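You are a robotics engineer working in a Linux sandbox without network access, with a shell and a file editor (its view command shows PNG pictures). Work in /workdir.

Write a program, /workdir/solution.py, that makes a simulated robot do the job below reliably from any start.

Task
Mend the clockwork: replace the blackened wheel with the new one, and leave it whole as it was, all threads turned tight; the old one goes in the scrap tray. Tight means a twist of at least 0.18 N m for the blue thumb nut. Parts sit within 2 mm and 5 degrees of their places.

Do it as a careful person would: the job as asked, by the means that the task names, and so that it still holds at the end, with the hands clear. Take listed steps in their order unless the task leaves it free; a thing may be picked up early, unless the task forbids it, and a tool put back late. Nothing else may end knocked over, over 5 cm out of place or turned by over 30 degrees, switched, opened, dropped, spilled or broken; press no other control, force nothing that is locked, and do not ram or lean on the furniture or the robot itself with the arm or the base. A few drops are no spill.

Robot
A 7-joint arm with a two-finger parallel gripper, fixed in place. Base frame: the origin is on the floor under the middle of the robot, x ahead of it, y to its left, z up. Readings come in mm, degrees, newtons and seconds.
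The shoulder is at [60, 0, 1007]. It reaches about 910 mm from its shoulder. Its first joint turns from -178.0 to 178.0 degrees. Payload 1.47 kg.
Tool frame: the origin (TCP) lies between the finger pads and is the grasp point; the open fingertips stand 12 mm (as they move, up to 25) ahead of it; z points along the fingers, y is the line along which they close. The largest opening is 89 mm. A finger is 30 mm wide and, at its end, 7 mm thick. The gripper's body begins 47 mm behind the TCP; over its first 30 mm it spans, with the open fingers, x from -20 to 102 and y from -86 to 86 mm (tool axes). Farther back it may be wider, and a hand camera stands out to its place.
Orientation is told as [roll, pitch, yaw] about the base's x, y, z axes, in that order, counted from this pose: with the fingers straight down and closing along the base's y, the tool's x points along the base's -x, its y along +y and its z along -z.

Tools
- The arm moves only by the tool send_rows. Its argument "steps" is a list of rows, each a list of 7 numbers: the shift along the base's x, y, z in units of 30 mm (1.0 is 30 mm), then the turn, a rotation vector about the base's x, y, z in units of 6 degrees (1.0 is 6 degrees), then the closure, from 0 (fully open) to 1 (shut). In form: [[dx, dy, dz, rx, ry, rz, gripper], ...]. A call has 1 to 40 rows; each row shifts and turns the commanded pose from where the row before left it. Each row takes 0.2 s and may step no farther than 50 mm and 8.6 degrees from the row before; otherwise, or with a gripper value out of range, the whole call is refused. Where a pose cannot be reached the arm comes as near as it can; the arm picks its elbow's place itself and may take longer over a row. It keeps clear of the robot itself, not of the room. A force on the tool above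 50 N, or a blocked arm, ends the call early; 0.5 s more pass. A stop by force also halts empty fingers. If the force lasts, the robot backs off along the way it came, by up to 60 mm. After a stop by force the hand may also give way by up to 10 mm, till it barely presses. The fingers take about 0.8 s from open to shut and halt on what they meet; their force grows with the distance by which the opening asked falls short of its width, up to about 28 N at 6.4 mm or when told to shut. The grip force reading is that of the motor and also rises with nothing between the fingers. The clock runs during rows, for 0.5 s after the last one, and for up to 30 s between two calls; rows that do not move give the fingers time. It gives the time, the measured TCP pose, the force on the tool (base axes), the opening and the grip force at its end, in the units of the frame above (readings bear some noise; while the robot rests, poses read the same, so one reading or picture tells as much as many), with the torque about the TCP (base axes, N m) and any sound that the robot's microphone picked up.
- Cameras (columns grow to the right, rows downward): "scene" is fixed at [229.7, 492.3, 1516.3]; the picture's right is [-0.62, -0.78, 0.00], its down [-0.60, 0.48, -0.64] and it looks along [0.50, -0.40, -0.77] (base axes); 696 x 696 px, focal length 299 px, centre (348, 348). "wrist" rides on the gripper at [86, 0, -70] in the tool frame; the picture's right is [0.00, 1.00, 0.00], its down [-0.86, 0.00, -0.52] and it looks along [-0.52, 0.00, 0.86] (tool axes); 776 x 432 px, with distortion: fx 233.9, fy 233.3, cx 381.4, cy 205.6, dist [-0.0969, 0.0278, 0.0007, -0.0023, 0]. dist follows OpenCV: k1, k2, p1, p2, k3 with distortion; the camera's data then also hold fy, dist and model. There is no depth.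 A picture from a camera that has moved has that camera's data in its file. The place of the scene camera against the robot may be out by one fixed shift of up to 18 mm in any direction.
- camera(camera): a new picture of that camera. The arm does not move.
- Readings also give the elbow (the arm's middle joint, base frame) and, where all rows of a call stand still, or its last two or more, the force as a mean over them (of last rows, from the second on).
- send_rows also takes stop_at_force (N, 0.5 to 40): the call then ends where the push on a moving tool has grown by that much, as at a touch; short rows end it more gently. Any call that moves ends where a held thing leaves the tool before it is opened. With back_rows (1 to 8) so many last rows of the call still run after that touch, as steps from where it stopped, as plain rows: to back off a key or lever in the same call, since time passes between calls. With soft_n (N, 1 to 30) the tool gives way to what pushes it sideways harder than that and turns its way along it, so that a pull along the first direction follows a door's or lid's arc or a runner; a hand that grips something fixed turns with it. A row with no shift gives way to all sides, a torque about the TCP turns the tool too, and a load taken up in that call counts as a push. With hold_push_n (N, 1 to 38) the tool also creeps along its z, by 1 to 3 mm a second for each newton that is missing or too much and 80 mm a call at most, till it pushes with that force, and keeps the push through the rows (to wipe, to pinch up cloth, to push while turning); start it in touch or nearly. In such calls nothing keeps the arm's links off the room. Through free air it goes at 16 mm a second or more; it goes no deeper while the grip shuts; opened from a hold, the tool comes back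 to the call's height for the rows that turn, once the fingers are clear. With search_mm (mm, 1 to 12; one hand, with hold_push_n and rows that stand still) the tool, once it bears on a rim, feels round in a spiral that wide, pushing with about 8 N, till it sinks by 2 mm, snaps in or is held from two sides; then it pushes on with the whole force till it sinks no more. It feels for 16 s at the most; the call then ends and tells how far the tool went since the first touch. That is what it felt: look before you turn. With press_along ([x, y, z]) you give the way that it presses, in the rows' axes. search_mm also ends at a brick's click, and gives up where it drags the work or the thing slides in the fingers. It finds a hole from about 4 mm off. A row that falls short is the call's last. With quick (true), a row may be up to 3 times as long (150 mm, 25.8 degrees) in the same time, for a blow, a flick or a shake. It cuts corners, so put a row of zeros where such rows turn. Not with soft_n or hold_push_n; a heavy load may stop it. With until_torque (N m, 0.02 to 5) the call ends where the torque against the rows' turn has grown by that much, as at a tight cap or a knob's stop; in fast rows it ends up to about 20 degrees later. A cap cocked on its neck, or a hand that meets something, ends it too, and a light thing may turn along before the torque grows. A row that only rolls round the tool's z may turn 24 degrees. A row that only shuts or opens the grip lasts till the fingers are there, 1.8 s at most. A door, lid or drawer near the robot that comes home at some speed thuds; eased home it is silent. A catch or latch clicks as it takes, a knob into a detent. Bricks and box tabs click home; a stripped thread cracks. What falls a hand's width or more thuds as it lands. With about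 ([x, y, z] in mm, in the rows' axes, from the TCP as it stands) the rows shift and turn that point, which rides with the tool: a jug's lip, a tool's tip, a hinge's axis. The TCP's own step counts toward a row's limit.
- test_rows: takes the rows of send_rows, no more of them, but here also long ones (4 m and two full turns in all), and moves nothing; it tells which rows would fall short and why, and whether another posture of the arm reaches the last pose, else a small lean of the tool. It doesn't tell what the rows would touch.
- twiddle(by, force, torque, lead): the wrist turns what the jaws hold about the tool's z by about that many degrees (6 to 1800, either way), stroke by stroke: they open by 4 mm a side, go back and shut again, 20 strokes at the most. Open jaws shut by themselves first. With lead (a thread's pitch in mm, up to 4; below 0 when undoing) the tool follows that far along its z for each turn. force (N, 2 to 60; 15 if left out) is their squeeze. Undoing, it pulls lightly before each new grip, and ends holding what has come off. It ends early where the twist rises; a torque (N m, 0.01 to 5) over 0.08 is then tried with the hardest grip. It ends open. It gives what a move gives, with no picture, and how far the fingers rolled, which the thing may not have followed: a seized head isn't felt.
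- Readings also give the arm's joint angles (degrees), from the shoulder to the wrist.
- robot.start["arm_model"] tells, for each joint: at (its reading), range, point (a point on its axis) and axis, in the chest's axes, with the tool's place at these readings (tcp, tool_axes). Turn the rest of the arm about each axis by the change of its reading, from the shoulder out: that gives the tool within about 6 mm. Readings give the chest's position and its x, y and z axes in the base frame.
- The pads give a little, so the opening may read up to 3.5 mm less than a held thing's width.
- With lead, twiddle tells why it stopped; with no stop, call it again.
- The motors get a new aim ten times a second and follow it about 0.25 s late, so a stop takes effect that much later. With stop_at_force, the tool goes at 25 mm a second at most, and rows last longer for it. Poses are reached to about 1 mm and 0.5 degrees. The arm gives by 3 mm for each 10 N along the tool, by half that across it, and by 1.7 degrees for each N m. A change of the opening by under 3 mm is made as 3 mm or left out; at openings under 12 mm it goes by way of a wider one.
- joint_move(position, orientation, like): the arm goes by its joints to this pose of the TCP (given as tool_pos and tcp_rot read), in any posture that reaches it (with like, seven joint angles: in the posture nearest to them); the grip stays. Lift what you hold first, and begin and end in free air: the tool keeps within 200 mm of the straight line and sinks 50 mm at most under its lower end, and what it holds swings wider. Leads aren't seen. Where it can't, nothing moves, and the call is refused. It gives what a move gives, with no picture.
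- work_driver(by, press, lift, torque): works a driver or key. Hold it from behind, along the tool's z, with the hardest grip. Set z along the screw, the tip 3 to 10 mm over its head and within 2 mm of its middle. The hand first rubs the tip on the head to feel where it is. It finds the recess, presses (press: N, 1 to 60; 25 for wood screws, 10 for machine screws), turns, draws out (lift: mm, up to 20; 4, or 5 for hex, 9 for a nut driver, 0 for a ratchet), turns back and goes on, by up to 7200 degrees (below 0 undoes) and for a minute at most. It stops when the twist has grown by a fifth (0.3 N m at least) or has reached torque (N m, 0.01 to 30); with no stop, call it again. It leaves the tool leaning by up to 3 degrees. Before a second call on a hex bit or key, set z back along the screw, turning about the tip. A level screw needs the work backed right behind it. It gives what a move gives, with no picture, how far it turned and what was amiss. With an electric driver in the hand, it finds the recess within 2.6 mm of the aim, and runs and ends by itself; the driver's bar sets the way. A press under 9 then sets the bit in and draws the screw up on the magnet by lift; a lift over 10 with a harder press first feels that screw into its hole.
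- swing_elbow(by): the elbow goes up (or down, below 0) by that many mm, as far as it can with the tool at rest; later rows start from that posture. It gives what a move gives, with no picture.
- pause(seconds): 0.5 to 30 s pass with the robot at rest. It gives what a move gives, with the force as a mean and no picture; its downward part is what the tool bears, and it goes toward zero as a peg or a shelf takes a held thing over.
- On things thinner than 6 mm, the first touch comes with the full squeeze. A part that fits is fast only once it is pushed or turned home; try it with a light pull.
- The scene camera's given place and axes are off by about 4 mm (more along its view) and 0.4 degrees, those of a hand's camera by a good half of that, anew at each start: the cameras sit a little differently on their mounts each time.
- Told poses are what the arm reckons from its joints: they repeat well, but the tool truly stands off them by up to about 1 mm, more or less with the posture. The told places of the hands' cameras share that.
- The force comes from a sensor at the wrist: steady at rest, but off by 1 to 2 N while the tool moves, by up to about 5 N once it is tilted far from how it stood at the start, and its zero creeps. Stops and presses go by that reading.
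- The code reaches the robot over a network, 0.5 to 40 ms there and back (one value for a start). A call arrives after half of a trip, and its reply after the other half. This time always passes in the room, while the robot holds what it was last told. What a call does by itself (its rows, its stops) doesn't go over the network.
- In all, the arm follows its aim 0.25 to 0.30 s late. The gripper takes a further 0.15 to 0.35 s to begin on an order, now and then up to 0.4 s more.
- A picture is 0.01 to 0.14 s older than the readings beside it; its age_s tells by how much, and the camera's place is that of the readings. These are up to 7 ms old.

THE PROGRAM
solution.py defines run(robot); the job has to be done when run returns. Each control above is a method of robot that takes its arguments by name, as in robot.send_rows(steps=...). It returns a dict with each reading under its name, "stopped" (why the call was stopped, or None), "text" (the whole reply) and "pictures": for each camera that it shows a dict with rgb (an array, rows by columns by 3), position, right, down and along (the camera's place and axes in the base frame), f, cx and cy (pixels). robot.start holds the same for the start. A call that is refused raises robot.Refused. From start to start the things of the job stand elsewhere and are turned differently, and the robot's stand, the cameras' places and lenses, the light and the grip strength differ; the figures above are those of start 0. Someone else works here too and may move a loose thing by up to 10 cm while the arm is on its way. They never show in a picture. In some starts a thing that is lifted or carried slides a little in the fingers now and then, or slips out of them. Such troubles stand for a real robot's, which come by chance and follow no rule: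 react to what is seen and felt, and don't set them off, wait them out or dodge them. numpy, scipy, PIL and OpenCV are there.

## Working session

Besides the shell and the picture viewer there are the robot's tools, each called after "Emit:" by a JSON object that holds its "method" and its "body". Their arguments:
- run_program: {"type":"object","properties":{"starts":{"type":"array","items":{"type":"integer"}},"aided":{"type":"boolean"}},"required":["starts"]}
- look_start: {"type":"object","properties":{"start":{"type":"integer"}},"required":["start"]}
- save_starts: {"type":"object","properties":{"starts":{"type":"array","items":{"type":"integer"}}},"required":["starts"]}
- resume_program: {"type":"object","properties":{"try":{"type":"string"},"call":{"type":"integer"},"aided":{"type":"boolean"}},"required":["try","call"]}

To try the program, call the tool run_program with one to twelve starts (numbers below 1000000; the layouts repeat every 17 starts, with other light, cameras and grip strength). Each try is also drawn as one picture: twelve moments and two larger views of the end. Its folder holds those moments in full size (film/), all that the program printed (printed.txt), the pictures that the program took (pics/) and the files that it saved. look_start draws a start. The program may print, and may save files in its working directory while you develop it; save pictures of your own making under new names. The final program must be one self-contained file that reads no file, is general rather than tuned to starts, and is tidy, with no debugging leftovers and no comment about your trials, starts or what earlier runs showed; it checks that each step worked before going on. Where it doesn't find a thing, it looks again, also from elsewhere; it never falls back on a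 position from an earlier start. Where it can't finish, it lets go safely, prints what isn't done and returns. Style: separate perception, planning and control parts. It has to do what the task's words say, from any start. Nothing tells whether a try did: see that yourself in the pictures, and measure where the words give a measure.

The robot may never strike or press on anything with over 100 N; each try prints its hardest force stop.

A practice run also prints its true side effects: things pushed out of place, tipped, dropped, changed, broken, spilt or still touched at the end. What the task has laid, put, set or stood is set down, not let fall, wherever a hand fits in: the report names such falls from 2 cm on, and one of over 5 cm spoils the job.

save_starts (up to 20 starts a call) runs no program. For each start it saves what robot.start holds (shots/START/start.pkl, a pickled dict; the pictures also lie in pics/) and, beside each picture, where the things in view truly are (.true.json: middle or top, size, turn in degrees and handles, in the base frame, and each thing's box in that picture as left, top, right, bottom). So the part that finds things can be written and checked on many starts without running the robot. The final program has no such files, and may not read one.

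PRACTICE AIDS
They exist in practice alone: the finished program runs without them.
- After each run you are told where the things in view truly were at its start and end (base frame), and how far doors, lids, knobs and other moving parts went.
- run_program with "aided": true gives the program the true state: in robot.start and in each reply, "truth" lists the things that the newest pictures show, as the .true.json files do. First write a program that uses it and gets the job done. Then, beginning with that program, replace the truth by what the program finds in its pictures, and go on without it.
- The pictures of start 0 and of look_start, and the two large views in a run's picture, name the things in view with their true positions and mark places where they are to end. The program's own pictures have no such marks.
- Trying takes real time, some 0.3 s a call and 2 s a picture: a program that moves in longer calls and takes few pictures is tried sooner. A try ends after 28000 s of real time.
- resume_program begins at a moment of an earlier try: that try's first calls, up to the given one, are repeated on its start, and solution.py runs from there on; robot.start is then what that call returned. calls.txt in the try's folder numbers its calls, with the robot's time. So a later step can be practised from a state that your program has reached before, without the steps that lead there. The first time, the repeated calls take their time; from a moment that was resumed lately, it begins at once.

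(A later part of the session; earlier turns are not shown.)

```bash
cd /workdir; cat dev/src/h_job.py
```

```text
# ======================================================================================
# The job
# ======================================================================================

FAINT, LIKELY, SURE = 0.2, 0.27, 0.38
TIGHT, FIRM, SNUG = 0.18, 0.28, 0.08


class Lookout:
    """Takes the camera to where it can answer a question, and keeps the scene up to date."""

    def __init__(self, scene, planner, pilot):
        self.scene, self.planner, self.pilot, self.arm = scene, planner, pilot, pilot.arm

    def views_from(self, tools):
        if not self.arm.load:
            self.pilot.open(FULLY_OPEN)
        views = []
        for tool in tools:
            self.pilot.travel(tool)
            views.append(self.arm.look())
        return views

    def survey(self):
        """Finds the clockwork, calibrates the camera on it, maps the bench and finds the rest."""
        scene, arm, views = self.scene, self.arm, []
        for bearings in SWEEPS:
            tools = survey_views(bearings)
            arm.jump(tools[0])
            for tool in tools:
                arm.move(tool)
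                views.append(arm.look())
            area = surveyed_area(bearings)
            score, pose = best_of(search(clockwork(True), views[-3:], *area, count=3))
            if score > SURE:
                break
        else:
            raise Unfinished("the clockwork cannot be found")
        scene.put_clock(pose)
        self.planner.take_map(BenchMap(views, scene))
        close = self.views_from(calibration_views(scene.clock))
        score, pose = calibrate(pose, close)
        if score < SURE:
            arm.mount[:] = 0
            raise Setback("the clockwork is not where it was seen from afar")
        scene.put_clock(pose)
        for thing in (scene.tray, scene.new):
            score, pose = self.candidates(thing, views[-3:], *area, (0,))[0]
            thing.pose = pose if score > LIKELY else None
        self.find(scene.new)
        if scene.tray.pose is None:
            self.find(scene.tray)
        self.planner.take_map(BenchMap(views, scene))

    def candidates(self, thing, views, centre, radius, levels):
        """Where a thing may lie, the likeliest first, leaving out the places of others of its kind."""
        if not isinstance(thing, Part):
            return search(thing, views, centre, radius) or [(0.0, None)]
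        kin = [other.middle() for other in self.scene.things(thing, self.scene.tray) if other.period == thing.period]
        found = [(score, pose) for score, pose in search(thing, views, centre, radius, levels)
                 if all(np.linalg.norm((thing.middle(pose) - at)[:2]) > 0.75 * thing.radius for at in kin)]
        return found or [(0.0, None)]

    def find(self, thing):
        """Looks for a thing where it was last seen, and then over the whole bench."""
        if thing.pose is not None and self.look_near(thing, thing.middle(), LIKELY):
            return
        for bearings in SWEEPS:
            views = self.views_from(survey_views(bearings))
            tried = []
            for score, pose in self.candidates(thing, views, *surveyed_area(bearings), (0,)):
                if score > 0.1 and len(tried) < 3 and all(np.linalg.norm(thing.middle(pose) - at) > 80 for at in tried):
                    tried.append(thing.middle(pose))
                    if self.look_near(thing, tried[-1], SURE):
                        return
        raise Unfinished(f"the {thing.name} cannot be found")

    def look_near(self, thing, centre, least_score):
        """Looks round a place, and again from other sides while in doubt; tells whether the thing is there."""
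        scene = self.scene
        for wanted in (70, 130, 30):
            views, levels, on_pin = self.views_from(self.planner.look_round(centre, wanted)), (0, 9), (0, None)
            if isinstance(thing, Part) and np.linalg.norm((centre - scene.clock.middle())[:2]) < 200:
                levels += (PLATE_TOP, PLATE_TOP + 12)
                if self.follow_clock(views) and scene.seat_is_free_for(thing):
                    on_pin = on_its_pin(scene, thing, views)
            score, pose = self.candidates(thing, views, centre, 130, levels)[0]
            mounted = on_pin[0] > max(FAINT, score - 0.1)
            if mounted:
                score, pose = on_pin
            elif score < LIKELY:
                return False
            offset, centre = np.linalg.norm((thing.middle(pose) - centre)[:2]), thing.middle(pose)
            if offset < 35 and (mounted or score > SURE):
                break
        if not mounted and score < (SURE if offset > 5 else least_score):
            return False
        if thing is scene.bridge and pose[:, 0] @ thing.pose[:, 0] < 0:
            pose = nudged(pose, [0, 0, 0, 0, 0, 180])
        if thing is scene.clock:
            scene.put_clock(pose)
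        else:
            thing.pose, thing.mounted, thing.doubtful = pose if mounted else levelled(pose), mounted, False
            thing.overturned = len(thing.rests) > 1 and tilt_of(pose) > 70
        return True

    def follow_clock(self, views):
        """Updates the clockwork's pose from close views; tells whether they show it."""
        score, pose = track_clock(self.scene, views)
        if score > 0.45:
            self.scene.put_clock(pose)
        return score > 0.45

    def check_clock(self):
        """Gives a view that shows the clockwork where it is thought to be."""
        view = self.arm.look()
        if not self.follow_clock([view]):
            self.find(self.scene.clock)
            raise Setback("the clockwork has moved")
        return view

    def check(self, thing):
        """Looks from where the hand is, to see that a thing is where it is thought to be."""
        if thing.mounted:
            view = self.check_clock()
            score, pose = on_its_pin(self.scene, thing, [view])
        else:
            view = self.arm.look()
            score, pose = confirm(self.scene, thing, view)
        thing.doubtful = score < (FAINT if thing.mounted or tilt_of(thing.pose) > 4 else LIKELY)
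        if not thing.doubtful:
            thing.pose = pose
        return not thing.doubtful

    def make_sure_of(self, thing):
        if not self.check(thing):
            self.find(thing)

    def visit(self, thing):
        self.pilot.travel(self.planner.look_round(thing.middle())[1])
        self.make_sure_of(thing)

    def check_load(self, view):
        """Sees how the held part sits between the fingers."""
        score, pose = in_hand(self.arm.load, view)
        if score > 0.2:
            self.arm.hold(self.arm.load, pose)


class Job:
    """The steps of the repair. Each one starts from whatever state it finds, so it can be tried again."""

    def __init__(self, robot):
        self.scene, self.arm = Scene(), Arm(robot)
        self.planner = Planner(self.scene)
        self.pilot = Pilot(self.arm, self.planner)
        self.lookout = Lookout(self.scene, self.planner, self.pilot)
        self.home = None

    def steps(self):
        """What is to be done, as (words, action, the part that it handles)."""
        scene = self.scene
        yield "find the things", self.lookout.survey, None
        yield "make room for the work", self.make_room, None
        for part in (*scene.nuts, scene.bridge, scene.silver, scene.copper):
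            yield f"take off the {part.name}", self.park, part
        yield "put the blackened wheel in the scrap tray", self.scrap, scene.old
        for part in (scene.new, scene.copper, scene.silver, scene.bridge, *scene.nuts):
            yield f"fit the {part.name}", self.install, part
        yield "leave the clockwork in its place", self.put_back, None
        yield "see that the blackened wheel lies in the scrap tray", self.scrap, scene.old

    def persist(self, action, part, tries=8):
        for _ in range(tries):
            try:
                if part and part.doubtful:
                    self.arm.wait(1)
                    self.lookout.find(part)
                return action(part) if part else action()
            except Setback as setback:
                print(f"Setback: {setback}.")
                if part and self.arm.load is not part:
                    part.doubtful = True
        raise Unfinished("too many setbacks")

    def make_room(self):
        """Slides the clockwork to where both nuts can be turned, and keeps spots for the large parts."""
        goal = self.planner.working_place()
        if goal is not self.scene.clock.pose:
            self.home = self.scene.clock.pose if self.home is None else self.home
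            self.slide_clock(goal)
        for part in (self.scene.bridge, self.scene.copper, self.scene.silver):
            self.planner.reserve(part, upright_hold(part))

    def put_back(self):
        if self.home is not None:
            self.slide_clock(self.home)

    def slide_clock(self, goal):
        """Slides the whole clockwork over the bench by its bridge."""
        arm, scene = self.arm, self.scene
        self.grip_on_pin(scene.bridge)
        arm.load, grip = None, inverse(scene.clock.pose) @ arm.pose
        tool = goal @ grip
        tool[2, 3] = arm.pose[2, 3]
        if not arm.feel(tool, 30, 4):
            arm.settle(tool, 1.0)
        arm.open(scene.bridge.opening + 16)
        scene.put_clock(arm.pose @ inverse(grip))
        self.pilot.rise()
        self.lookout.check_clock()
        if np.linalg.norm(scene.clock.pose[:2, 3] - goal[:2, 3]) > 4:
            raise Setback("the clockwork did not slide all the way")

    def grip_on_pin(self, part):
        self.pilot.open(part.opening)
        tool, before = grasp(part, part.pose, self.planner.yaw_at_seat(part)), part.pose
        self.pilot.approach(poised(part, tool))
        self.lookout.check_clock()
        self.pilot.grip(part, self.planner.regrasp(part, tool, before))

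    def fetch(self, part):
        """Gets a part into the hand, off the clockwork or from where it lies."""
        if self.arm.load is part:
            return
        if not part.mounted:
            self.pick_up(part)
            return
        self.grip_on_pin(part)
        if part in self.scene.nuts:
            self.unscrew(part)
        clear = part.entry - part.seat[2] - self.scene.rise_of(part) + 6
        if self.arm.feel(shifted(self.arm.pose, clear * UP), 12, 4):
            self.arm.open(part.opening)
            raise Setback(f"the {part.name} does not come off")
        part.mounted = False

    def fetch_squarely(self, part):
        """Gets a part into the hand the right way up, standing it up on the bench as often as that takes."""
        for _ in range(6):
            self.fetch(part)
            if is_square(self.arm.held):
                return
            self.park(part)
        raise Setback(f"the {part.name} will not stand up")

    def pick_up(self, part):
        self.pilot.open(part.opening)
        tool, before = self.pilot.first_in_reach(self.planner.grasps(part)), part.pose
        self.pilot.approach(poised(part, tool))
        if not self.lookout.check(part):
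            raise Setback(f"the {part.name} is not where it was")
        self.pilot.grip(part, self.planner.regrasp(part, tool, before))

    def set_down(self, part, spot):
        """Stands the held part up on a spot, by touch, and lets go."""
        arm, options = self.arm, self.planner.set_downs(part, self.arm.held, spot, self.planner.heights(part))
        yaw, _ = attitude(self.pilot.first_in_reach([tool for _, tool in options]))

        def over_spot(rise):
            return placing(part, arm.held, spot[:3, 3] + rise * UP, yaw)

        self.pilot.approach(over_spot(30))
        self.lookout.check_load(arm.look())
        touched = arm.feel(over_spot(10), 3, 4) or arm.feel(over_spot(-10), 2.5)
        if not (touched and self.is_down_to(spot[2, 3] + (14 if part.overturned else 5))):
            self.planner.block(spot, 25)
            raise Setback(f"the spot for the {part.name} is not clear")
        self.planner.tried.clear()
        arm.open(part.opening + 4)
        arm.feel(poised(part, arm.pose), 8, 5)
        if part.overturned:
            self.lookout.find(part)
        else:
            part.pose = flat_pose(*part.pose[:2, 3], spot[2, 3], heading(part.pose[:, 0]))
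            self.lookout.make_sure_of(part)

    def is_down_to(self, height):
        """Whether the held part has come down to a height, if only by sliding in the fingers."""
        arm = self.arm
        if lowest_point(arm.load, arm.held, arm.pose) > height:
            self.lookout.check_load(arm.look())
        return lowest_point(arm.load, arm.held, arm.pose) <= height

    def park(self, part):
        self.fetch(part)
        self.set_down(part, self.planner.reserve(part, self.arm.held))
        del self.planner.spots[part]

    def scrap(self, wheel):
        """Sets a wheel down in the scrap tray, unless it is seen to lie there."""
        tray = self.scene.tray
        if self.arm.load is not wheel and self.scene.is_in_tray(wheel):
            self.lookout.visit(tray)
            self.lookout.make_sure_of(wheel)
            if self.scene.is_in_tray(wheel):
                return
        self.fetch_squarely(wheel)
        self.lookout.visit(tray)
        self.set_down(wheel, shifted(tray.pose, TRAY_FLOOR * UP))
        self.lookout.make_sure_of(tray)
        if not self.scene.is_in_tray(wheel):
            raise Setback(f"the {wheel.name} is not in the scrap tray")

    def install(self, part):
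        """Puts a part in its place, turns it tight if it is a nut, and sees that it sits right down."""
        arm, scene = self.arm, self.scene
        rest = THREAD_LENGTH if part in scene.nuts else 0.0
        if not scene.is_seated(part, rest):
            self.fetch_squarely(part)
            self.insert(part, rest)
        elif part in scene.nuts:
            self.grip_on_pin(part)
        else:
            return
        fast = part not in scene.nuts or self.screw_down(part)
        arm.open(part.opening)
        arm.feel(poised(part, arm.pose), 8, 5)
        self.lookout.make_sure_of(part)
        if not (fast and scene.is_seated(part)):
            if part.mounted:
                self.park(part)
            raise Setback(f"the {part.name} did not go right home")

    def insert(self, part, rest):
        """Lowers the held part over its pin or stud until it is `rest` above its seat."""
        arm, scene, entry = self.arm, self.scene, part.entry - part.seat[2]
        yaw = self.planner.yaw_at_seat(part)

        def over_seat(rise):
            seat = scene.seat_of(part)
            along = wrapped(heading(seat[:, 0]) - yaw, 180) if part is scene.bridge else 0.0
            return placing(part, arm.held, seat[:3, 3] + rise * UP, yaw + along)

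        self.pilot.approach(over_seat(entry + 12))
        self.lookout.check_load(self.lookout.check_clock())
        arm.feel(over_seat(entry + 4), 4, 3)
        home = scene.seat_of(part)[2, 3] + rest + min(3, (entry - rest) / 2)
        if not (arm.settle(over_seat(entry + 4), 0.35) and self.work_down(over_seat(rest - 3), home)):
            self.park(part)
            raise Setback(f"the {part.name} does not go on")
        part.mounted = True

    def work_down(self, goal, home):
        """Lowers the held part, feeling for its hole if it stops short; tells whether it got down to a height."""
        arm, part = self.arm, self.arm.load
        arm.feel(goal, 3)
        for _ in range(2):
            if self.is_down_to(home):
                return True
            arm.feel_for_hole()
            if part.pose[2, 3] > home:
                arm.feel(shifted(arm.pose, (home - 6 - part.pose[2, 3]) * UP), 5)
        return self.is_down_to(home)

    def comes_free(self, nut):
        """Pulls lightly on a nut in the fingers, and tells whether it came off its stud."""
        arm, low = self.arm, self.arm.pose[2, 3]
        arm.hold(nut, nut.pose)
        arm.feel(shifted(arm.pose, 9 * UP), 5, 3)
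        nut.mounted = arm.pose[2, 3] < low + 7
        return not nut.mounted

    def regrip(self, nut, rise, yaw):
        """Lets go of a nut on its stud, winds the wrist to a yaw and takes the nut again."""
        arm = self.arm
        nut.pose = shifted(self.scene.seat_of(nut), rise * UP)
        arm.open(nut.opening)
        arm.roll(yaw - attitude(arm.pose)[0])
        arm.settle(grasp(nut, nut.pose, yaw), 0.9)
        idle_twist = arm.twist
        arm.shut(nut)
        return idle_twist

    def unscrew(self, nut):
        """Undoes a nut stroke by stroke; near the end of its thread, light pulls tell when it is free."""
        arm, lead = self.arm, PITCH * STROKE / 360
        start, _ = stroke_yaws(nut.pose[:3, 3])
        for rise in np.arange(self.scene.rise_of(nut), 2 * THREAD_LENGTH + 2, lead):
            if rise > THREAD_LENGTH - 0.6 and self.comes_free(nut):
                return
            self.regrip(nut, min(rise, THREAD_LENGTH + 2), start)
            arm.roll(STROKE, lead)
        arm.open(nut.opening)
        raise Setback(f"the {nut.name} does not come off its thread")

    def start_thread(self, nut):
        """Turns a nut under a light push, and makes sure that its thread has taken before it is let go."""
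        self.arm.roll(-STROKE, hold_push_n=4)
        self.arm.send([self.arm.row(UP)])
        if self.comes_free(nut):
            raise Setback(f"the {nut.name} has not taken its thread")

    def screw_down(self, nut):
        """Runs a nut down stroke by stroke; tells whether it got tight."""
        arm, lead = self.arm, PITCH * STROKE / 360
        _, start = stroke_yaws(nut.pose[:3, 3])
        height = min(self.scene.rise_of(nut), THREAD_LENGTH)
        if height > THREAD_LENGTH - 2:
            self.start_thread(nut)
        for stroke in range(1, 22):
            rise = max(height - stroke * lead, 0)
            self.regrip(nut, rise, start)
            if arm.roll(-STROKE, -lead, until_torque=SNUG) and self.tighten(nut, rise, start):
                return True
        return False

    def tighten(self, nut, rise, yaw):
        """Turns a nut in small steps until the twist is well over what counts as tight."""
        idle_twist, twists = self.regrip(nut, rise, yaw - 30), []
        while len(twists) < 30 and sum(twist >= FIRM for twist in twists) < 2:
            self.arm.roll(-3, step=1.5)
            twists.append(self.arm.twist - idle_twist)
            if len(twists) >= 8 and max(twists[-8:]) < SNUG:
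                return False
        print(f"The {nut.name} took a twist of {max(twists):.2f} N m.")
        return sorted(twists)[-2] > TIGHT + 0.04

    def put_away(self):
        if self.arm.load and not self.arm.load.mounted:
            self.park(self.arm.load)

    def let_go(self):
        """Opens the fingers, after lowering what they hold until it rests on something."""
        arm = self.arm
        if arm.load:
            arm.feel(shifted(arm.pose, (BENCH - 10 - arm.load.pose[2, 3]) * UP), 3, 3)
        arm.open(min(arm.opening + 12, FULLY_OPEN))

    def stand_clear(self):
        if self.planner.bench:
            self.pilot.travel(survey_views([bearing(self.arm.pose[:3, 3])])[0])

    def withdraw(self):
        """Sets down whatever is still held, and takes the hand up and away."""
        for action in (self.put_away, self.let_go, self.stand_clear):
            try:
                self.persist(action, None, tries=3)
            except Exception as trouble:
                print(f"While withdrawing: {trouble}.")


def run(robot):
    job = Job(robot)
    steps = list(job.steps())
    try:
        while steps:
            job.persist(*steps[0][1:])
            steps.pop(0)
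        print("The clockwork is mended, and the blackened wheel lies in the scrap tray.")
    except Exception as reason:
        print(f"Stopped: {reason}. Not done: {'; '.join(words for words, _, _ in steps)}.")
    job.withdraw()
```

```bash
cd /workdir; cat dev/mock.py dev/x_drop.py dev/rec.py dev/ed.py
```

```text
"""Offline logic test: perfect arm, toy physics, perception stubbed by truth. usage: mock.py layout seed [trouble]"""
import sys,os,pickle,glob,copy
os.makedirs('/tmp/mock',exist_ok=True); os.chdir('/tmp/mock')
src=open('/workdir/solution.py').read(); cut=src.find('# ---- DEV recorder')
exec(compile(src[:cut] if cut>0 else src,'solution.py','exec'))
L=int(sys.argv[1]); rng=np.random.default_rng(int(sys.argv[2])); TROUBLE=float(sys.argv[3]) if len(sys.argv)>3 else 0
D=pickle.load(open('/workdir/dev/d13.pkl','rb'))[L]; PK=[pickle.load(open(f'/workdir/runs/011_start{L}/v00{i}.pkl','rb')) for i in range(3)]
W=Scene(); W.put_clock(D[0]); W.tray.pose=flat_pose(*D[1][:2,3],780,heading(D[1][:,0])); W.new.pose=D[2].copy(); W.new.pose[2,3]=780
for n in W.nuts: n.thread=-0.02
twin=lambda t:[x for x in (W.clock,W.tray,*W.parts) if x.name==t.name][0]
def search(thing,views,centre,radius,levels=(0,),count=6):
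    w=twin(thing); return [(0.6,w.pose.copy())] if np.abs(w.pose[:2,3]-centre[:2]).max()<radius else []
def calibrate(p,v): return 0.7,W.clock.pose.copy()
def track_clock(s,v): return (0.7,W.clock.pose.copy()) if np.linalg.norm(s.clock.pose[:2,3]-W.clock.pose[:2,3])<6 else (0.1,s.clock.pose)
def on_its_pin(s,p,v): return (0.6,twin(p).pose.copy()) if twin(p).mounted else (0.1,s.seat_of(p))
def confirm(s,t,v): return (0.6,twin(t).pose.copy()) if np.linalg.norm(twin(t).middle()-t.middle())<5 else (0.1,t.pose)
def in_hand(p,v): return 0.6,twin(p).pose.copy()
def refine(t,p,*a,**k): return 0.6,twin(t).pose.copy()
def match(*a,**k): return 0.5
def floor(p):
    seat=W.seat_of(p)
    if np.linalg.norm(p.pose[:2,3]-seat[:2,3])<2: return seat[2,3]+(6.0 if p in W.nuts else 0),True
    return 780+4*(np.linalg.norm(p.pose[:2,3]-W.tray.pose[:2,3])<30),False
class Robot:
    class Refused(Exception): pass
    def __init__(s): s.T=tool_pose([430,50,1100],0); s.op=88.7; s.p=None; s.t=0; s.tz=0; s.k=0; s.start=dict(s.reply(),pictures=PK[0]['pictures'])
    def reply(s,st=None):
        return dict(time=round(s.t,1),tool_pos=s.T[:3,3].round(2).tolist(),tcp_rot=Rotation.from_matrix(s.T[:3,:3]@FINGERS_DOWN).as_euler('xyz',degrees=True).round(2).tolist(),opening=s.op,ft_torque=[0,0,s.tz],stopped=st,force=[0,0,0],finger_force=0,text='',**{'joint angles':[0]*7})
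    def camera(s,camera):
        s.k+=1; return dict(pictures=PK[min(s.k-1,2)]['pictures'],truth=[dict(name=x.name,centre=x.middle().tolist(),tilt=round(tilt_of(x.pose)),yaw=heading(x.pose[:,0])) for x in W.things()])
    def pause(s,seconds): return s.reply()
    def test_rows(s,steps): return dict(text='ok')
    def joint_move(s,position,orientation,like): s.T=pose_of(position,Rotation.from_euler('xyz',orientation,degrees=True).as_matrix()@FINGERS_DOWN); return s.reply()
    def scatter(s,p):
        tilt=p.rests[rng.integers(len(p.rests))]; z=-p.underside(pose_of(rotation=turn((0,tilt,0)))); xy=np.array([520,200])+rng.uniform(-40,40,2)
        p.pose=pose_of((*xy,780+z),turn(rng.uniform(0,360)*UP)@turn((0,tilt,0))); p.mounted=False; p.overturned=tilt>70
    def send_rows(s,steps,**o):
        assert 1<=len(steps)<=40; s.t+=0.5; s.tz=0
        for r in steps:
            d,w=np.array(r[:3])*30,np.array(r[3:6])*6; s.t+=0.2
            assert np.linalg.norm(d)<=50 and 0<=r[6]<=1 and (np.linalg.norm(w)<=8.6 or (abs(w[2])<=24.001 and np.hypot(*w[:2])<1e-6 and tilt_of(s.T)>177)),r
            if r[6]==1 and s.p is None and s.op>0:
                tips=apply(s.T,[0,0,22]); [setattr(p,'overturned',s.op>2*p.solids[0].radius+5) for p in W.parts if p.period==72]; dd=lambda p:np.linalg.norm(apply(p.pose,[0,0,p.solids[0].low if p.overturned else p.neck+3])-tips); near=sorted([p for p in W.parts if dd(p)<18],key=dd)
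                s.p=near[0] if near else None; s.p and s.p.overturned and print('   rim grip',s.p.name,round(tilt_of(s.p.pose)),'lean',round(attitude(s.T)[1])); s.op=s.p.width if near else 0
            elif r[6]<1 and s.p and not s.p.mounted and '_D' in globals() and s.p.underside(s.p.pose)>865: s.scatter(s.p); s.p=None; s.op=(1-r[6])*88.7
            elif r[6]<1:
                if s.p and not s.p.mounted:
                    z,on=floor(s.p); q=s.p; gap=q.underside(q.pose)-z; tl=tilt_of(q.pose); assert gap<(18 if q.overturned or tl>20 else 3),('dropped',gap); rest=min(q.rests,key=lambda r:abs(r-tl)); q.overturned and print('   tumble',round(tl),'->',round(rest),'gap',round(gap,1),'lean',round(attitude(s.T)[1])); q.overturned=rest>70; q.pose=pose_of(q.pose[:3,3],turn(heading(q.pose[:,2])*UP)@turn((0,rest,0))) if tl>4 else q.pose; q.pose[2,3]+=z-q.underside(q.pose); s.p.mounted=on
                    if on and s.p in W.nuts: s.p.thread=6.0
                s.p=None; s.op=(1-r[6])*88.7
            T=pose_of(s.T[:3,3]+d,turn(w)@s.T[:3,:3]); p=s.p
            assert overreach(T)<10,('reach',T[:3,3]); assert 2<bearing(T[:3,3])-attitude(T)[0]<350
            if p in W.nuts and 'hold_push_n' in o and not p.mounted and floor(p)[1]: p.mounted=True; p.thread=6.0
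            if p and p.mounted and p in W.nuts:
                if abs(w[2])>0.5:
                    p.thread=min(p.thread+w[2]/360,6.0); s.tz=max(0,-p.thread*360*0.015)
                    if p.thread<-0.08: p.thread=-0.08
                    p.pose=shifted(W.seat_of(p),p.thread*UP); s.T=T
                    if s.tz>o.get('until_torque',9): return s.reply('torque')
                    continue
                if d[2]>1.5 and p.thread<5.85: s.T=shifted(s.T,UP); return s.reply('force')
                if d[2]>1.5: p.mounted=False
                else: s.T=T; continue
            if p is W.bridge and p.mounted and all(n.mounted for n in W.nuts): W.put_clock(T@inverse(s.T)@W.clock.pose)
            elif p:
                p.mounted=False; p.pose=T@inverse(s.T)@p.pose; z,on=floor(p)
                u=lowest_point(p,inverse(T)@p.pose,T)
                if u<z-0.01 and d[2]<0:
                    s.T=shifted(T,(z-u)*UP); p.pose[2,3]+=z-u; return s.reply('force')
                if p.pose[2,3]>800 and rng.random()<TROUBLE:
                    s.T=T; s.p=None; s.op=0; s.scatter(p); return s.reply('the held thing left the tool')
            elif rng.random()<TROUBLE/4:
                q=[x for x in W.parts if not x.mounted and x is not W.old]
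                if q: s.scatter(q[rng.integers(len(q))])
            s.T=T
        return s.reply()
if cut>0: exec(compile(src[cut:],'rec','exec'))
R=Robot(); run(R)
print('END t',round(R.t),[(p.name[:6],p.mounted) for p in W.parts if p.mounted==(p is W.old)],W.is_in_tray(W.old),[round(n.thread*360) for n in W.nuts],(W.clock.pose-D[0])[:2,3].round(1))

# ---- DEV: let parts fall on purpose; DEV_TRUTH: find them by the true state and store 9 views ----
import os as _os
DEV_TRUTH, DEV_P, DEV_CLOCK = True, 0.6, 0.55
_KEY = lambda t: {'first': 'thumb nut', 'second': 'thumb nut', 'new': 'new wheel', 'scrap': 'scrap tray'}.get(t.name.split()[0], t.name.split()[0])
_D = dict(done=set(), job=None, rng=None)
_job_init = Job.__init__
def _ji(self, robot):
    _job_init(self, robot); _D['job'] = self
    _D['rng'] = np.random.default_rng(int(robot.start['pictures']['wrist']['rgb'].astype(np.int64).sum()) % 100000)
Job.__init__ = _ji
_persist0 = Job.persist
def _p0(self, action, part, **k):
    _D['key'] = (action.__name__, getattr(part, 'name', '')); return _persist0(self, action, part, **k)
Job.persist = _p0
_move = Arm.move
def _dev_move(self, goal):
    job, rng = _D['job'], _D['rng']
    poses = path(self.pose, goal, 12)
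    if self.load and _D['key'] not in _D['done'] and np.linalg.norm((goal - self.pose)[:2, 3]) > 60:
        _D['done'].add(_D['key'])
        if rng.random() < DEV_P:
            local = np.array([apply(inverse(job.scene.clock.pose), p[:3, 3]) for p in poses])
            over = np.flatnonzero((np.abs(local[:, 0]) < 95) & (np.abs(local[:, 1] - 30) < 73))
            k = int(rng.choice(over)) if len(over) and rng.random() < DEV_CLOCK else int(rng.integers(len(poses)))
            k = max(k - 2, 0); part = self.load; rows = self.rows(poses)[:min(k + 4, 40)]
            for r in rows[k:]: r[6] = 1 - (part.width + 14) / FULLY_OPEN
            self.load, self.closure = None, rows[-1][6]
            self.send(rows); part.pose = self.pose @ self.held
            raise Setback(f"the {part.name} slipped out of the fingers (DEV)")
    return _move(self, goal)
Arm.move = _dev_move
_find = Lookout.find
def _dev_find(self, thing):
    scene = self.scene
    if not DEV_TRUTH or not isinstance(thing, Part) or not _D['done']: return _find(self, thing)
    def truth():
        c = [t for t in (_TRUTH[0] if _TRUTH else []) if _KEY(thing) in t['name'] and 'centre' in t]
        c = [t for t in c if all(np.linalg.norm(o.middle() - t['centre']) > 8 for o in scene.nuts if o is not thing) or thing not in scene.nuts]
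        return c[0] if c else None
    centre, t = thing.middle(), None
    first = []
    for tool in self.planner.look_round(centre, 70): first += self.views_from([tool]); t = truth() or t
    if t is None:
        self.arm.robot.camera(camera='scene'); t = truth()
    if t is None: return _find(self, thing)
    log('DEV truth', thing.name, t, 'expected', centre.round(0).tolist())
    if t['centre'][2] < 700: raise Unfinished('DEV on the floor')
    c = np.array(t['centre'], float); views = self.views_from(self.planner.look_round(c, 130)) + self.views_from(self.planner.look_round(c, 30))
    views += first
    log('DEV state', _pk.dumps([(x.name, x.pose, x.mounted, getattr(x, 'overturned', 0)) for x in scene.things()], 0).hex())
    if np.linalg.norm(c - scene.clock.middle()) < 200: self.follow_clock(views)
    if np.linalg.norm((c - scene.seat_of(thing)[:3, 3])[:2]) < 4.5 and t['tilt'] < 6:
        thing.pose, thing.mounted = on_its_pin(scene, thing, views)[1], True
    else:
        tries = []
        for a in range(0, 360, 15):
            p = pose_of((0, 0, 0), turn(t['tilt'] * direction(a)) @ turn(t['yaw'] * UP))
            if thing is scene.bridge: p = pose_of((0, 0, 0), turn(wrapped(t['yaw'] - heading(p[:, 0])) * UP) @ p[:3, :3])
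            p = shifted(p, c - thing.middle(p)); tries.append((match(thing.solids, p, views, blur=2.0), p))
        score, pose = best_of(refine(thing, p, views, [1, 1, 1, 3, 3]) for _, p in sorted(tries, key=lambda x: -x[0])[:4])
        if thing is scene.bridge and pose[:, 0] @ thing.pose[:, 0] < 0: pose = nudged(pose, [0, 0, 0, 0, 0, 180])
        log('DEV fit %.2f' % score, _fmt(pose), (thing.middle(pose) - c).round(1), 'local', apply(inverse(scene.clock.pose), c).round(0), _pk.dumps(pose, 0).hex())
        thing.pose, thing.mounted = levelled(pose), False
    thing.doubtful, thing.overturned = False, len(thing.rests) > 1 and tilt_of(thing.pose) > 70
Lookout.find = _dev_find


# ---- DEV recorder (not part of the final program) ----
import pickle as _pk, time as _tm
_LOG = open('log.txt', 'w', buffering=1)
def log(*a): print(*a, file=_LOG)
class _Rec:
    def __init__(s, robot): s.r = robot; s.start = robot.start; s.Refused = robot.Refused; s.n = 0; s.k = 0; s.last = robot.start
    def __getattr__(s, name):
        def f(**kw):
            import sys
            st = []; fr = sys._getframe(1)
            while fr and len(st) < 3 and fr.f_code.co_name != '_run_code':
                if fr.f_code.co_name not in ('send', 'call', 'f', 'run', 'persist', '<module>', '_run_code', '<listcomp>', '<genexpr>', 'wrap'): st.append(fr.f_code.co_name)
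                fr = fr.f_back
            who = '<'.join(st)
            s.k += 1
            r = getattr(s.r, name)(**kw)
            if name == 'camera':
                _TRUTH[:] = [r['truth']] if 'truth' in r else []
                d = dict(r); d['tag'] = who; d['pose'] = s.last['tool_pos'], s.last['tcp_rot'], s.last['opening']; d['mount'] = _MOUNT[0].copy() if _MOUNT else None
                _pk.dump(d, open('v%03d.pkl' % s.n, 'wb')); log('#%d' % s.k, 'SNAP', s.n, who); s.n += 1
            elif 'tool_pos' in r and name != 'test_rows':
                s.last = r
                log('#%d' % s.k, who, 't', r['time'], r['tool_pos'], r['tcp_rot'], 'F', r.get('mean force', r['force']), 'T', r['ft_torque'], 'op', r['opening'], r['finger_force'], 'j7', r['joint angles'][6], (r['stopped'] or '').replace('stopped in ', '').split(';')[0][:70], r.get('sound', ''))
                if 'search_mm' in kw: log('    went', r.get('the tool went since the first touch'))
            else: log('#%d' % s.k, name, who, r.get('text', '')[:200])
            return r
        return f
_MOUNT = []; _TRUTH = []
_init = Arm.__init__
def _ini(self, robot): _init(self, robot); _MOUNT[:] = [self.mount]
Arm.__init__ = _ini
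def _fmt(x):
    if isinstance(x, np.ndarray) and x.shape == (4, 4): return '%s y%.1f t%.1f' % (x[:3, 3].round(1), heading(x[:, 0]), tilt_of(x))
    if isinstance(x, (list, tuple)): return '(' + ', '.join(_fmt(y) for y in x[:6]) + ')'
    if isinstance(x, float): return '%.2f' % x
    return str(getattr(x, 'name', x))
def _trace(name):
    fn = globals()[name]
    def wrap(*a, **k):
        t0 = _tm.process_time(); r = fn(*a, **k)
        extra = ' HELD ' + _fmt(inverse(a[1].tool) @ r[1]) + ' slant %.1f' % slant_of(inverse(a[1].tool) @ r[1]) if name == 'in_hand' else ''
        T = [x for x in a if isinstance(x, Thing)]
        if T and name != 'search' and _TRUTH:
            key = {'first': 'thumb nut', 'second': 'thumb nut', 'new': 'new wheel', 'scrap': 'scrap tray'}.get(T[0].name.split()[0], T[0].name.split()[0])
            c = [t for t in _TRUTH[0] if key in t['name'] and 'centre' in t]
            if c:
                t = min(c, key=lambda t: np.linalg.norm(T[0].middle(r[1]) - t['centre'])); extra += ' ERR %s tilt %s' % ((T[0].middle(r[1]) - t['centre']).round(1), t['tilt'])
        log('   ', name, [x.name for x in a if isinstance(x, Thing)], _fmt(r), extra, '%.1fs' % (_tm.process_time() - t0)); return r
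    globals()[name] = wrap
for _n in ('search', 'calibrate', 'track_clock', 'on_its_pin', 'in_hand', 'confirm'):
    if _n in globals(): _trace(_n)
_persist = Job.persist
def _pers(self, action, part, **k):
    log('STEP', action.__name__, getattr(part, 'name', ''))
    try: return _persist(self, action, part, **k)
    except Exception as e:
        if not isinstance(e, Unfinished):
            import traceback; traceback.print_exc(file=_LOG); _print('CRASH', repr(e))
        raise
Job.persist = _pers
_print = print
def print(*a, **k):
    _print(*a, **k)
    if 'file' not in k: _print('PRINT', *a, file=_LOG)
_run = run
def run(robot):
    try: _run(_Rec(robot))
    except Exception as e:
        import traceback; traceback.print_exc(file=_LOG); _print('CRASH', repr(e))
def sub(p,*pairs):
    p='/workdir/dev/src/'+p.replace('.py','')+'.py' if '/' not in p else p
    s=open(p).read()
    for a,b in pairs:
        assert s.count(a)==1,(p,a,s.count(a)); s=s.replace(a,b)
    open(p,'w').write(s)
def between(p,a,b,new):
    p='/workdir/dev/src/'+p.replace('.py','')+'.py' if '/' not in p else p
    s=open(p).read(); i=s.index(a); j=s.index(b,i+1) if b else len(s)
    open(p,'w').write(s[:i]+new+s[j:])
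```

```bash
cd /workdir; cat dev/t36.py; echo ------; cat dev/m_case.py; echo ------; cat dev/t34.py; echo -----; cat dev/m_core.py; cat dev/p2.sh; grep -n -B2 "fell short" runs/019_start202/log.txt | cut -c1-260 | head -24
```

```text
# collar evidence for nuts in poised / in-hand views, and free height in look-round views
exec(open('/workdir/dev/m_case.py').read())
import re
collar=[Cylinder(0,0,7,0,2.7,[(0,0,4.0)])]; collar0=[Cylinder(0,0,7,0,2.7)]
body=[Cylinder(0,0,12.45,2.7,12.7)]
def flip(p): return nudged(p,[0,0,15.4,180,0,0])
th=Scene().nuts[0]
for i,c in enumerate(CASES):
    if 'nut' not in c['name'] or c['truth']['tilt'] not in (0,180): continue
    S,th,F,Lt=load_case(c); o=[]
    for V in (Lt[:3],Lt[3:]):
        p=flat_pose(*c['truth']['centre'][:2],c['truth']['centre'][2]-6.4)
        s,q=refine(th,p,V,[4,4,4,0,0]); o.append('z%.1f c%.2f'%(q[2,3]-780,match(collar0,flip(q),V,[(body,flip(q))])))
    print(label(i,c)[:28],'  '.join(o))
for d in sorted(glob.glob('/workdir/runs/01[5-9]_start*')):
    for l in open(d+'/log.txt'):
        m=re.match(r'#\d+ SNAP (\d+) look<check<pick_up',l)
        if not m: continue
        v=lv(d.split('/')[-1][:3],d.split('start')[-1],m.group(1)); tip=apply(v.tool,[0,0,25])
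        ts=[t for t in tr(v,'thumb nut') if np.linalg.norm((t['centre']-tip)[:2])<20 and t['centre'][2]<790 and t['tilt'] in (0,180)]
        if not ts: continue
        t=ts[0]; p=flat_pose(*t['centre'][:2],780-2.7*(t['tilt']==180)); s,q=refine(th,p,[v],[3,3,0,0,0])
        # wrong-height fit too
        s2,q2=refine(th,flat_pose(*t['centre'][:2],780-2.7*(t['tilt']==0)),[v],[3,3,0,0,0])
        print(v.name,t['tilt'],'lean %.0f'%attitude(v.tool)[1],'%.2f c%.2f | %.2f c%.2f'%(s,match(collar0,flip(q),[v],[(body,flip(q))]),s2,match(collar0,flip(q2),[v],[(body,flip(q2))])))
------
exec(open('/workdir/dev/m_core.py').read())
CASES=pickle.load(open('/workdir/dev/cases.pkl','rb'))
_maps={}
def bench_of(run,s):
    if (run,s) not in _maps:
        V=[lv(run,s,i) for i in range(3)]; m=lv(run,s,7).mount
        for v in V: v.mount=m
        S=Scene(); v=[v for v in V if tr(v,'clockwork plate')][0]; S.put_clock(shifted(clock_truth(v),[-0.8,-0.3,0]))
        for th,key in ((S.tray,'scrap tray'),(S.new,'new wheel')):
            t=[t for v in V for t in tr(v,key) if 'centre' in t]
            if t: th.pose=flat_pose(*t[0]['centre'][:2],780 if th is S.tray else t[0]['centre'][2]-15,t[0]['yaw'])
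        _maps[run,s]=BenchMap(V,S)
    return _maps[run,s]
def load_case(c):
    S=Scene()
    for n,p,m,o in c['state']:
        t=[x for x in (S.clock,S.tray,*S.parts) if x.name==n][0]; t.pose,t.mounted=p,m
    th=[x for x in S.parts if x.name==c['name']][0]
    return S,th,[lv(c['run'],c['start'],n) for n in c['first']],[lv(c['run'],c['start'],n) for n in c['later']]
def label(i,c):
    S=Scene(); clock=[p for n,p,m,o in c['state'] if n=='clockwork'][0]; t=c['truth']
    return '%2d %d %-7s z%-2d t%-3d d%-3d loc%s'%(i,c['start'],c['name'][:7],t['centre'][2]-780,t['tilt'],np.linalg.norm((c['expected']-t['centre'])[:2]),apply(inverse(clock),t['centre'])[:2].round().astype(int).tolist())
def err(th,pose,c):
    t=c['truth']; a=tilt_of(pose); b=t['tilt']; d=th.middle(pose)-t['centre']
    if th.name=='bridge': return np.linalg.norm(d),abs(min(a,180-a)-min(b,180-b))
    if c['pose'] is not None and 10<b<170 and not (c['start']==202 and b==145): return np.linalg.norm(d),np.degrees(np.arccos(np.clip(pose[:3,2]@c['pose'][:3,2],-1,1)))
    return np.linalg.norm(d),abs(a-b)
------
# search ranking; MODE=first|mid
exec(open('/workdir/dev/m_case.py').read())
sel=[int(a) for a in sys.argv[2:]] or range(len(CASES)); MODE=os.environ.get('MODE','first'); out={}
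for i in list(sel)[int(sys.argv[1])::2]:
    c=CASES[i]; S,th,F,Lt=load_case(c); t0=time.time(); centre=c['expected'] if MODE=='first' else np.array(c['truth']['centre'],float)+[3,-2,0]
    V=F if MODE=='first' else Lt[:3] if MODE=='mid' else Lt
    R=search(th,V,centre,130 if MODE=='first' else 45,S.things(th),True); out[i]=R
    E=[err(th,p,c) for s,p in R]; k=[j for j,e in enumerate(E) if e[0]<5 and e[1]<15]; far=[j for j,e in enumerate(E) if e[0]>12]
    print(label(i,c),'| top %.2f e%.0f/%.0f'%(R[0][0],*E[0]) if R else '| none','| rank',k[0] if k else None,'%.2f'%R[k[0]][0] if k else '','| false %.2f'%R[far[0]][0] if far else '','%.0fs'%(time.time()-t0),flush=True)
pickle.dump(out,open(f'/tmp/res_{MODE}_{sys.argv[1]}.pkl','wb'))
-----
import pickle,glob,sys,time,json,os
for _f in ('a_head','b_solids','c_things','d_vision','e_search','f_plan'):
    if os.path.exists(f'/workdir/dev/src/{_f}.py'): exec(compile(open(f'/workdir/dev/src/{_f}.py').read(),_f,'exec'))
def told_pose(pos,rpy): return pose_of(pos,Rotation.from_euler('xyz',rpy,degrees=True).as_matrix()@FINGERS_DOWN)
def loadv(f,mount):
    v=pickle.load(open(f,'rb')); w=View(v['pictures']['wrist'],told_pose(*v['pose'][:2]),v['pose'][2],mount); w.truth=v.get('truth',[]); w.tag=v.get('tag',''); w.name=f.split('runs/')[-1].replace('_start','/s').replace('.pkl',''); w.opening=v['pose'][2]; return w
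def tr(v,name): return [t for t in v.truth if name in t['name']]
def overlay(v,items,centre=None,half=60,sc=4,label=None):
    im=cv2.resize(v.rgb[:,:,::-1],None,fx=sc,fy=sc,interpolation=cv2.INTER_CUBIC)
    for k,(solids,pose) in enumerate(items):
        P,px,n=v.edges(solids,pose)
        for p in px: cv2.circle(im,tuple(np.round((p+0.5)*sc-0.5).astype(int).tolist()),1,[(0,255,0),(255,0,255),(255,255,0)][k%3],-1)
    if centre is not None:
        c=v.pixels(np.array([centre],float))[0] if len(centre)==3 else np.array(centre)
        im=cv2.getRectSubPix(im,(2*half*sc,2*half*sc),(float(round(c[0]*sc))-0.5,float(round(c[1]*sc))-0.5))
    cv2.putText(im,label or (v.name+' '+v.tag),(4,14),0,0.45,(0,255,0),1)
    return im
def ortho(v,pose,xr,yr,z,res):
    X,Y=np.meshgrid(np.arange(xr[0],xr[1],res)+res/2,np.arange(yr[1],yr[0],-res)-res/2)
    P=apply(pose,np.dstack([X,Y,np.full(X.shape,float(z))]))
    return cv2.remap(v.rgb[:,:,::-1].copy(),v.pixels(P),None,cv2.INTER_CUBIC)
def mont(ims,cols,out='/workdir/dev/m0.png'):
    ims=list(ims)
    while len(ims)%cols: ims.append(np.zeros_like(ims[0]))
    cv2.imwrite(out,np.vstack([np.hstack(ims[i:i+cols]) for i in range(0,len(ims),cols)]))
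def clock_truth(v):
    t=tr(v,'clockwork plate')[0]; c=np.array(t['centre'],float); c[:2]-=30*direction(t['yaw']+90)[:2]
    return flat_pose(c[0],c[1],780,t['yaw'])
def parts():
    S=Scene(); return dict(new=S.new,black=S.old,copper=S.copper,silver=S.silver,nut=S.nuts[0],bridge=S.bridge)
MM=pickle.load(open('/workdir/dev/mounts.pkl','rb')) if os.path.exists('/workdir/dev/mounts.pkl') else {}
def lv(r,s,i):
    f=f'/workdir/runs/{r}_start{s}/v{int(i):03d}.pkl'; v=pickle.load(open(f,'rb')); return loadv(f,v['mount'].copy())
def from_truth(thing,V,t):
    """best fit near the told centre with the told tilt"""
    best=[]
    for yaw in range(0,360,15):
        p=flat_pose(0,0,0,yaw)@pose_of(rotation=turn((0,t['tilt'],0))); p=shifted(p,np.array(t['centre'])-thing.middle(p))
        best.append((match(thing.solids,p,V,blur=2.0),p))
    return best_of(refine(thing,p,V,[2,2,2,5,5]) for _,p in sorted(best,key=lambda x:-x[0])[:5])
#!/bin/bash
# run a test script in two halves
s=$1; shift; export OMP_NUM_THREADS=1 OPENBLAS_NUM_THREADS=1
python $s 0 "$@" > /tmp/a0 2>&1 & python $s 1 "$@" > /tmp/a1 2>&1; wait; sort -s -n -k1,1 /tmp/a0 /tmp/a1
298-#274 test_rows can_reach<travel<approach every row is in reach
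299-#275 move<_dev_move<travel t 419.7 [746.6, 92.5, 903.1] [0.1, 6.7, -50.2] F [-0.4, 0.5, -0.4] T [-0.06, -0.03, 0.02] op 36.3 0.1 j7 -120.4  
300:PRINT Setback: a move fell short (out of reach).
--
337-#308 test_rows can_reach<travel<approach every row is in reach
338-#309 move<_dev_move<travel t 445.5 [746.7, 92.2, 903.2] [-0.2, 6.2, -50.3] F [-0.3, 0.4, -1.0] T [-0.05, -0.02, 0.02] op 37.2 0.2 j7 -120.4  
339:PRINT Setback: a move fell short (out of reach).
--
376-#342 test_rows can_reach<travel<approach every row is in reach
377-#343 move<_dev_move<travel t 471.2 [746.7, 91.7, 903.2] [0.0, 7.7, -57.0] F [-0.1, -0.1, -0.6] T [0.01, 0.01, 0.03] op 36.7 0.1 j7 -119.6  
378:PRINT Setback: a move fell short (out of reach).
--
414-#375 test_rows can_reach<travel<approach every row is in reach
415-#376 move<_dev_move<travel t 494.6 [747.1, 94.3, 903.6] [0.4, 6.3, -49.5] F [-0.4, 0.4, -0.7] T [-0.04, -0.02, 0.03] op 37.2 0.0 j7 -126.0  
416:PRINT Setback: a move fell short (out of reach).
--
543-#487 test_rows can_reach<travel<approach every row is in reach
544-#488 move<_dev_move<travel t 591.9 [747.0, 92.9, 902.3] [-0.1, 6.2, -50.4] F [-0.3, 0.6, -0.9] T [-0.07, 0.0, 0.04] op 37.6 0.1 j7 -121.6  
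545:PRINT Setback: a move fell short (out of reach).
```

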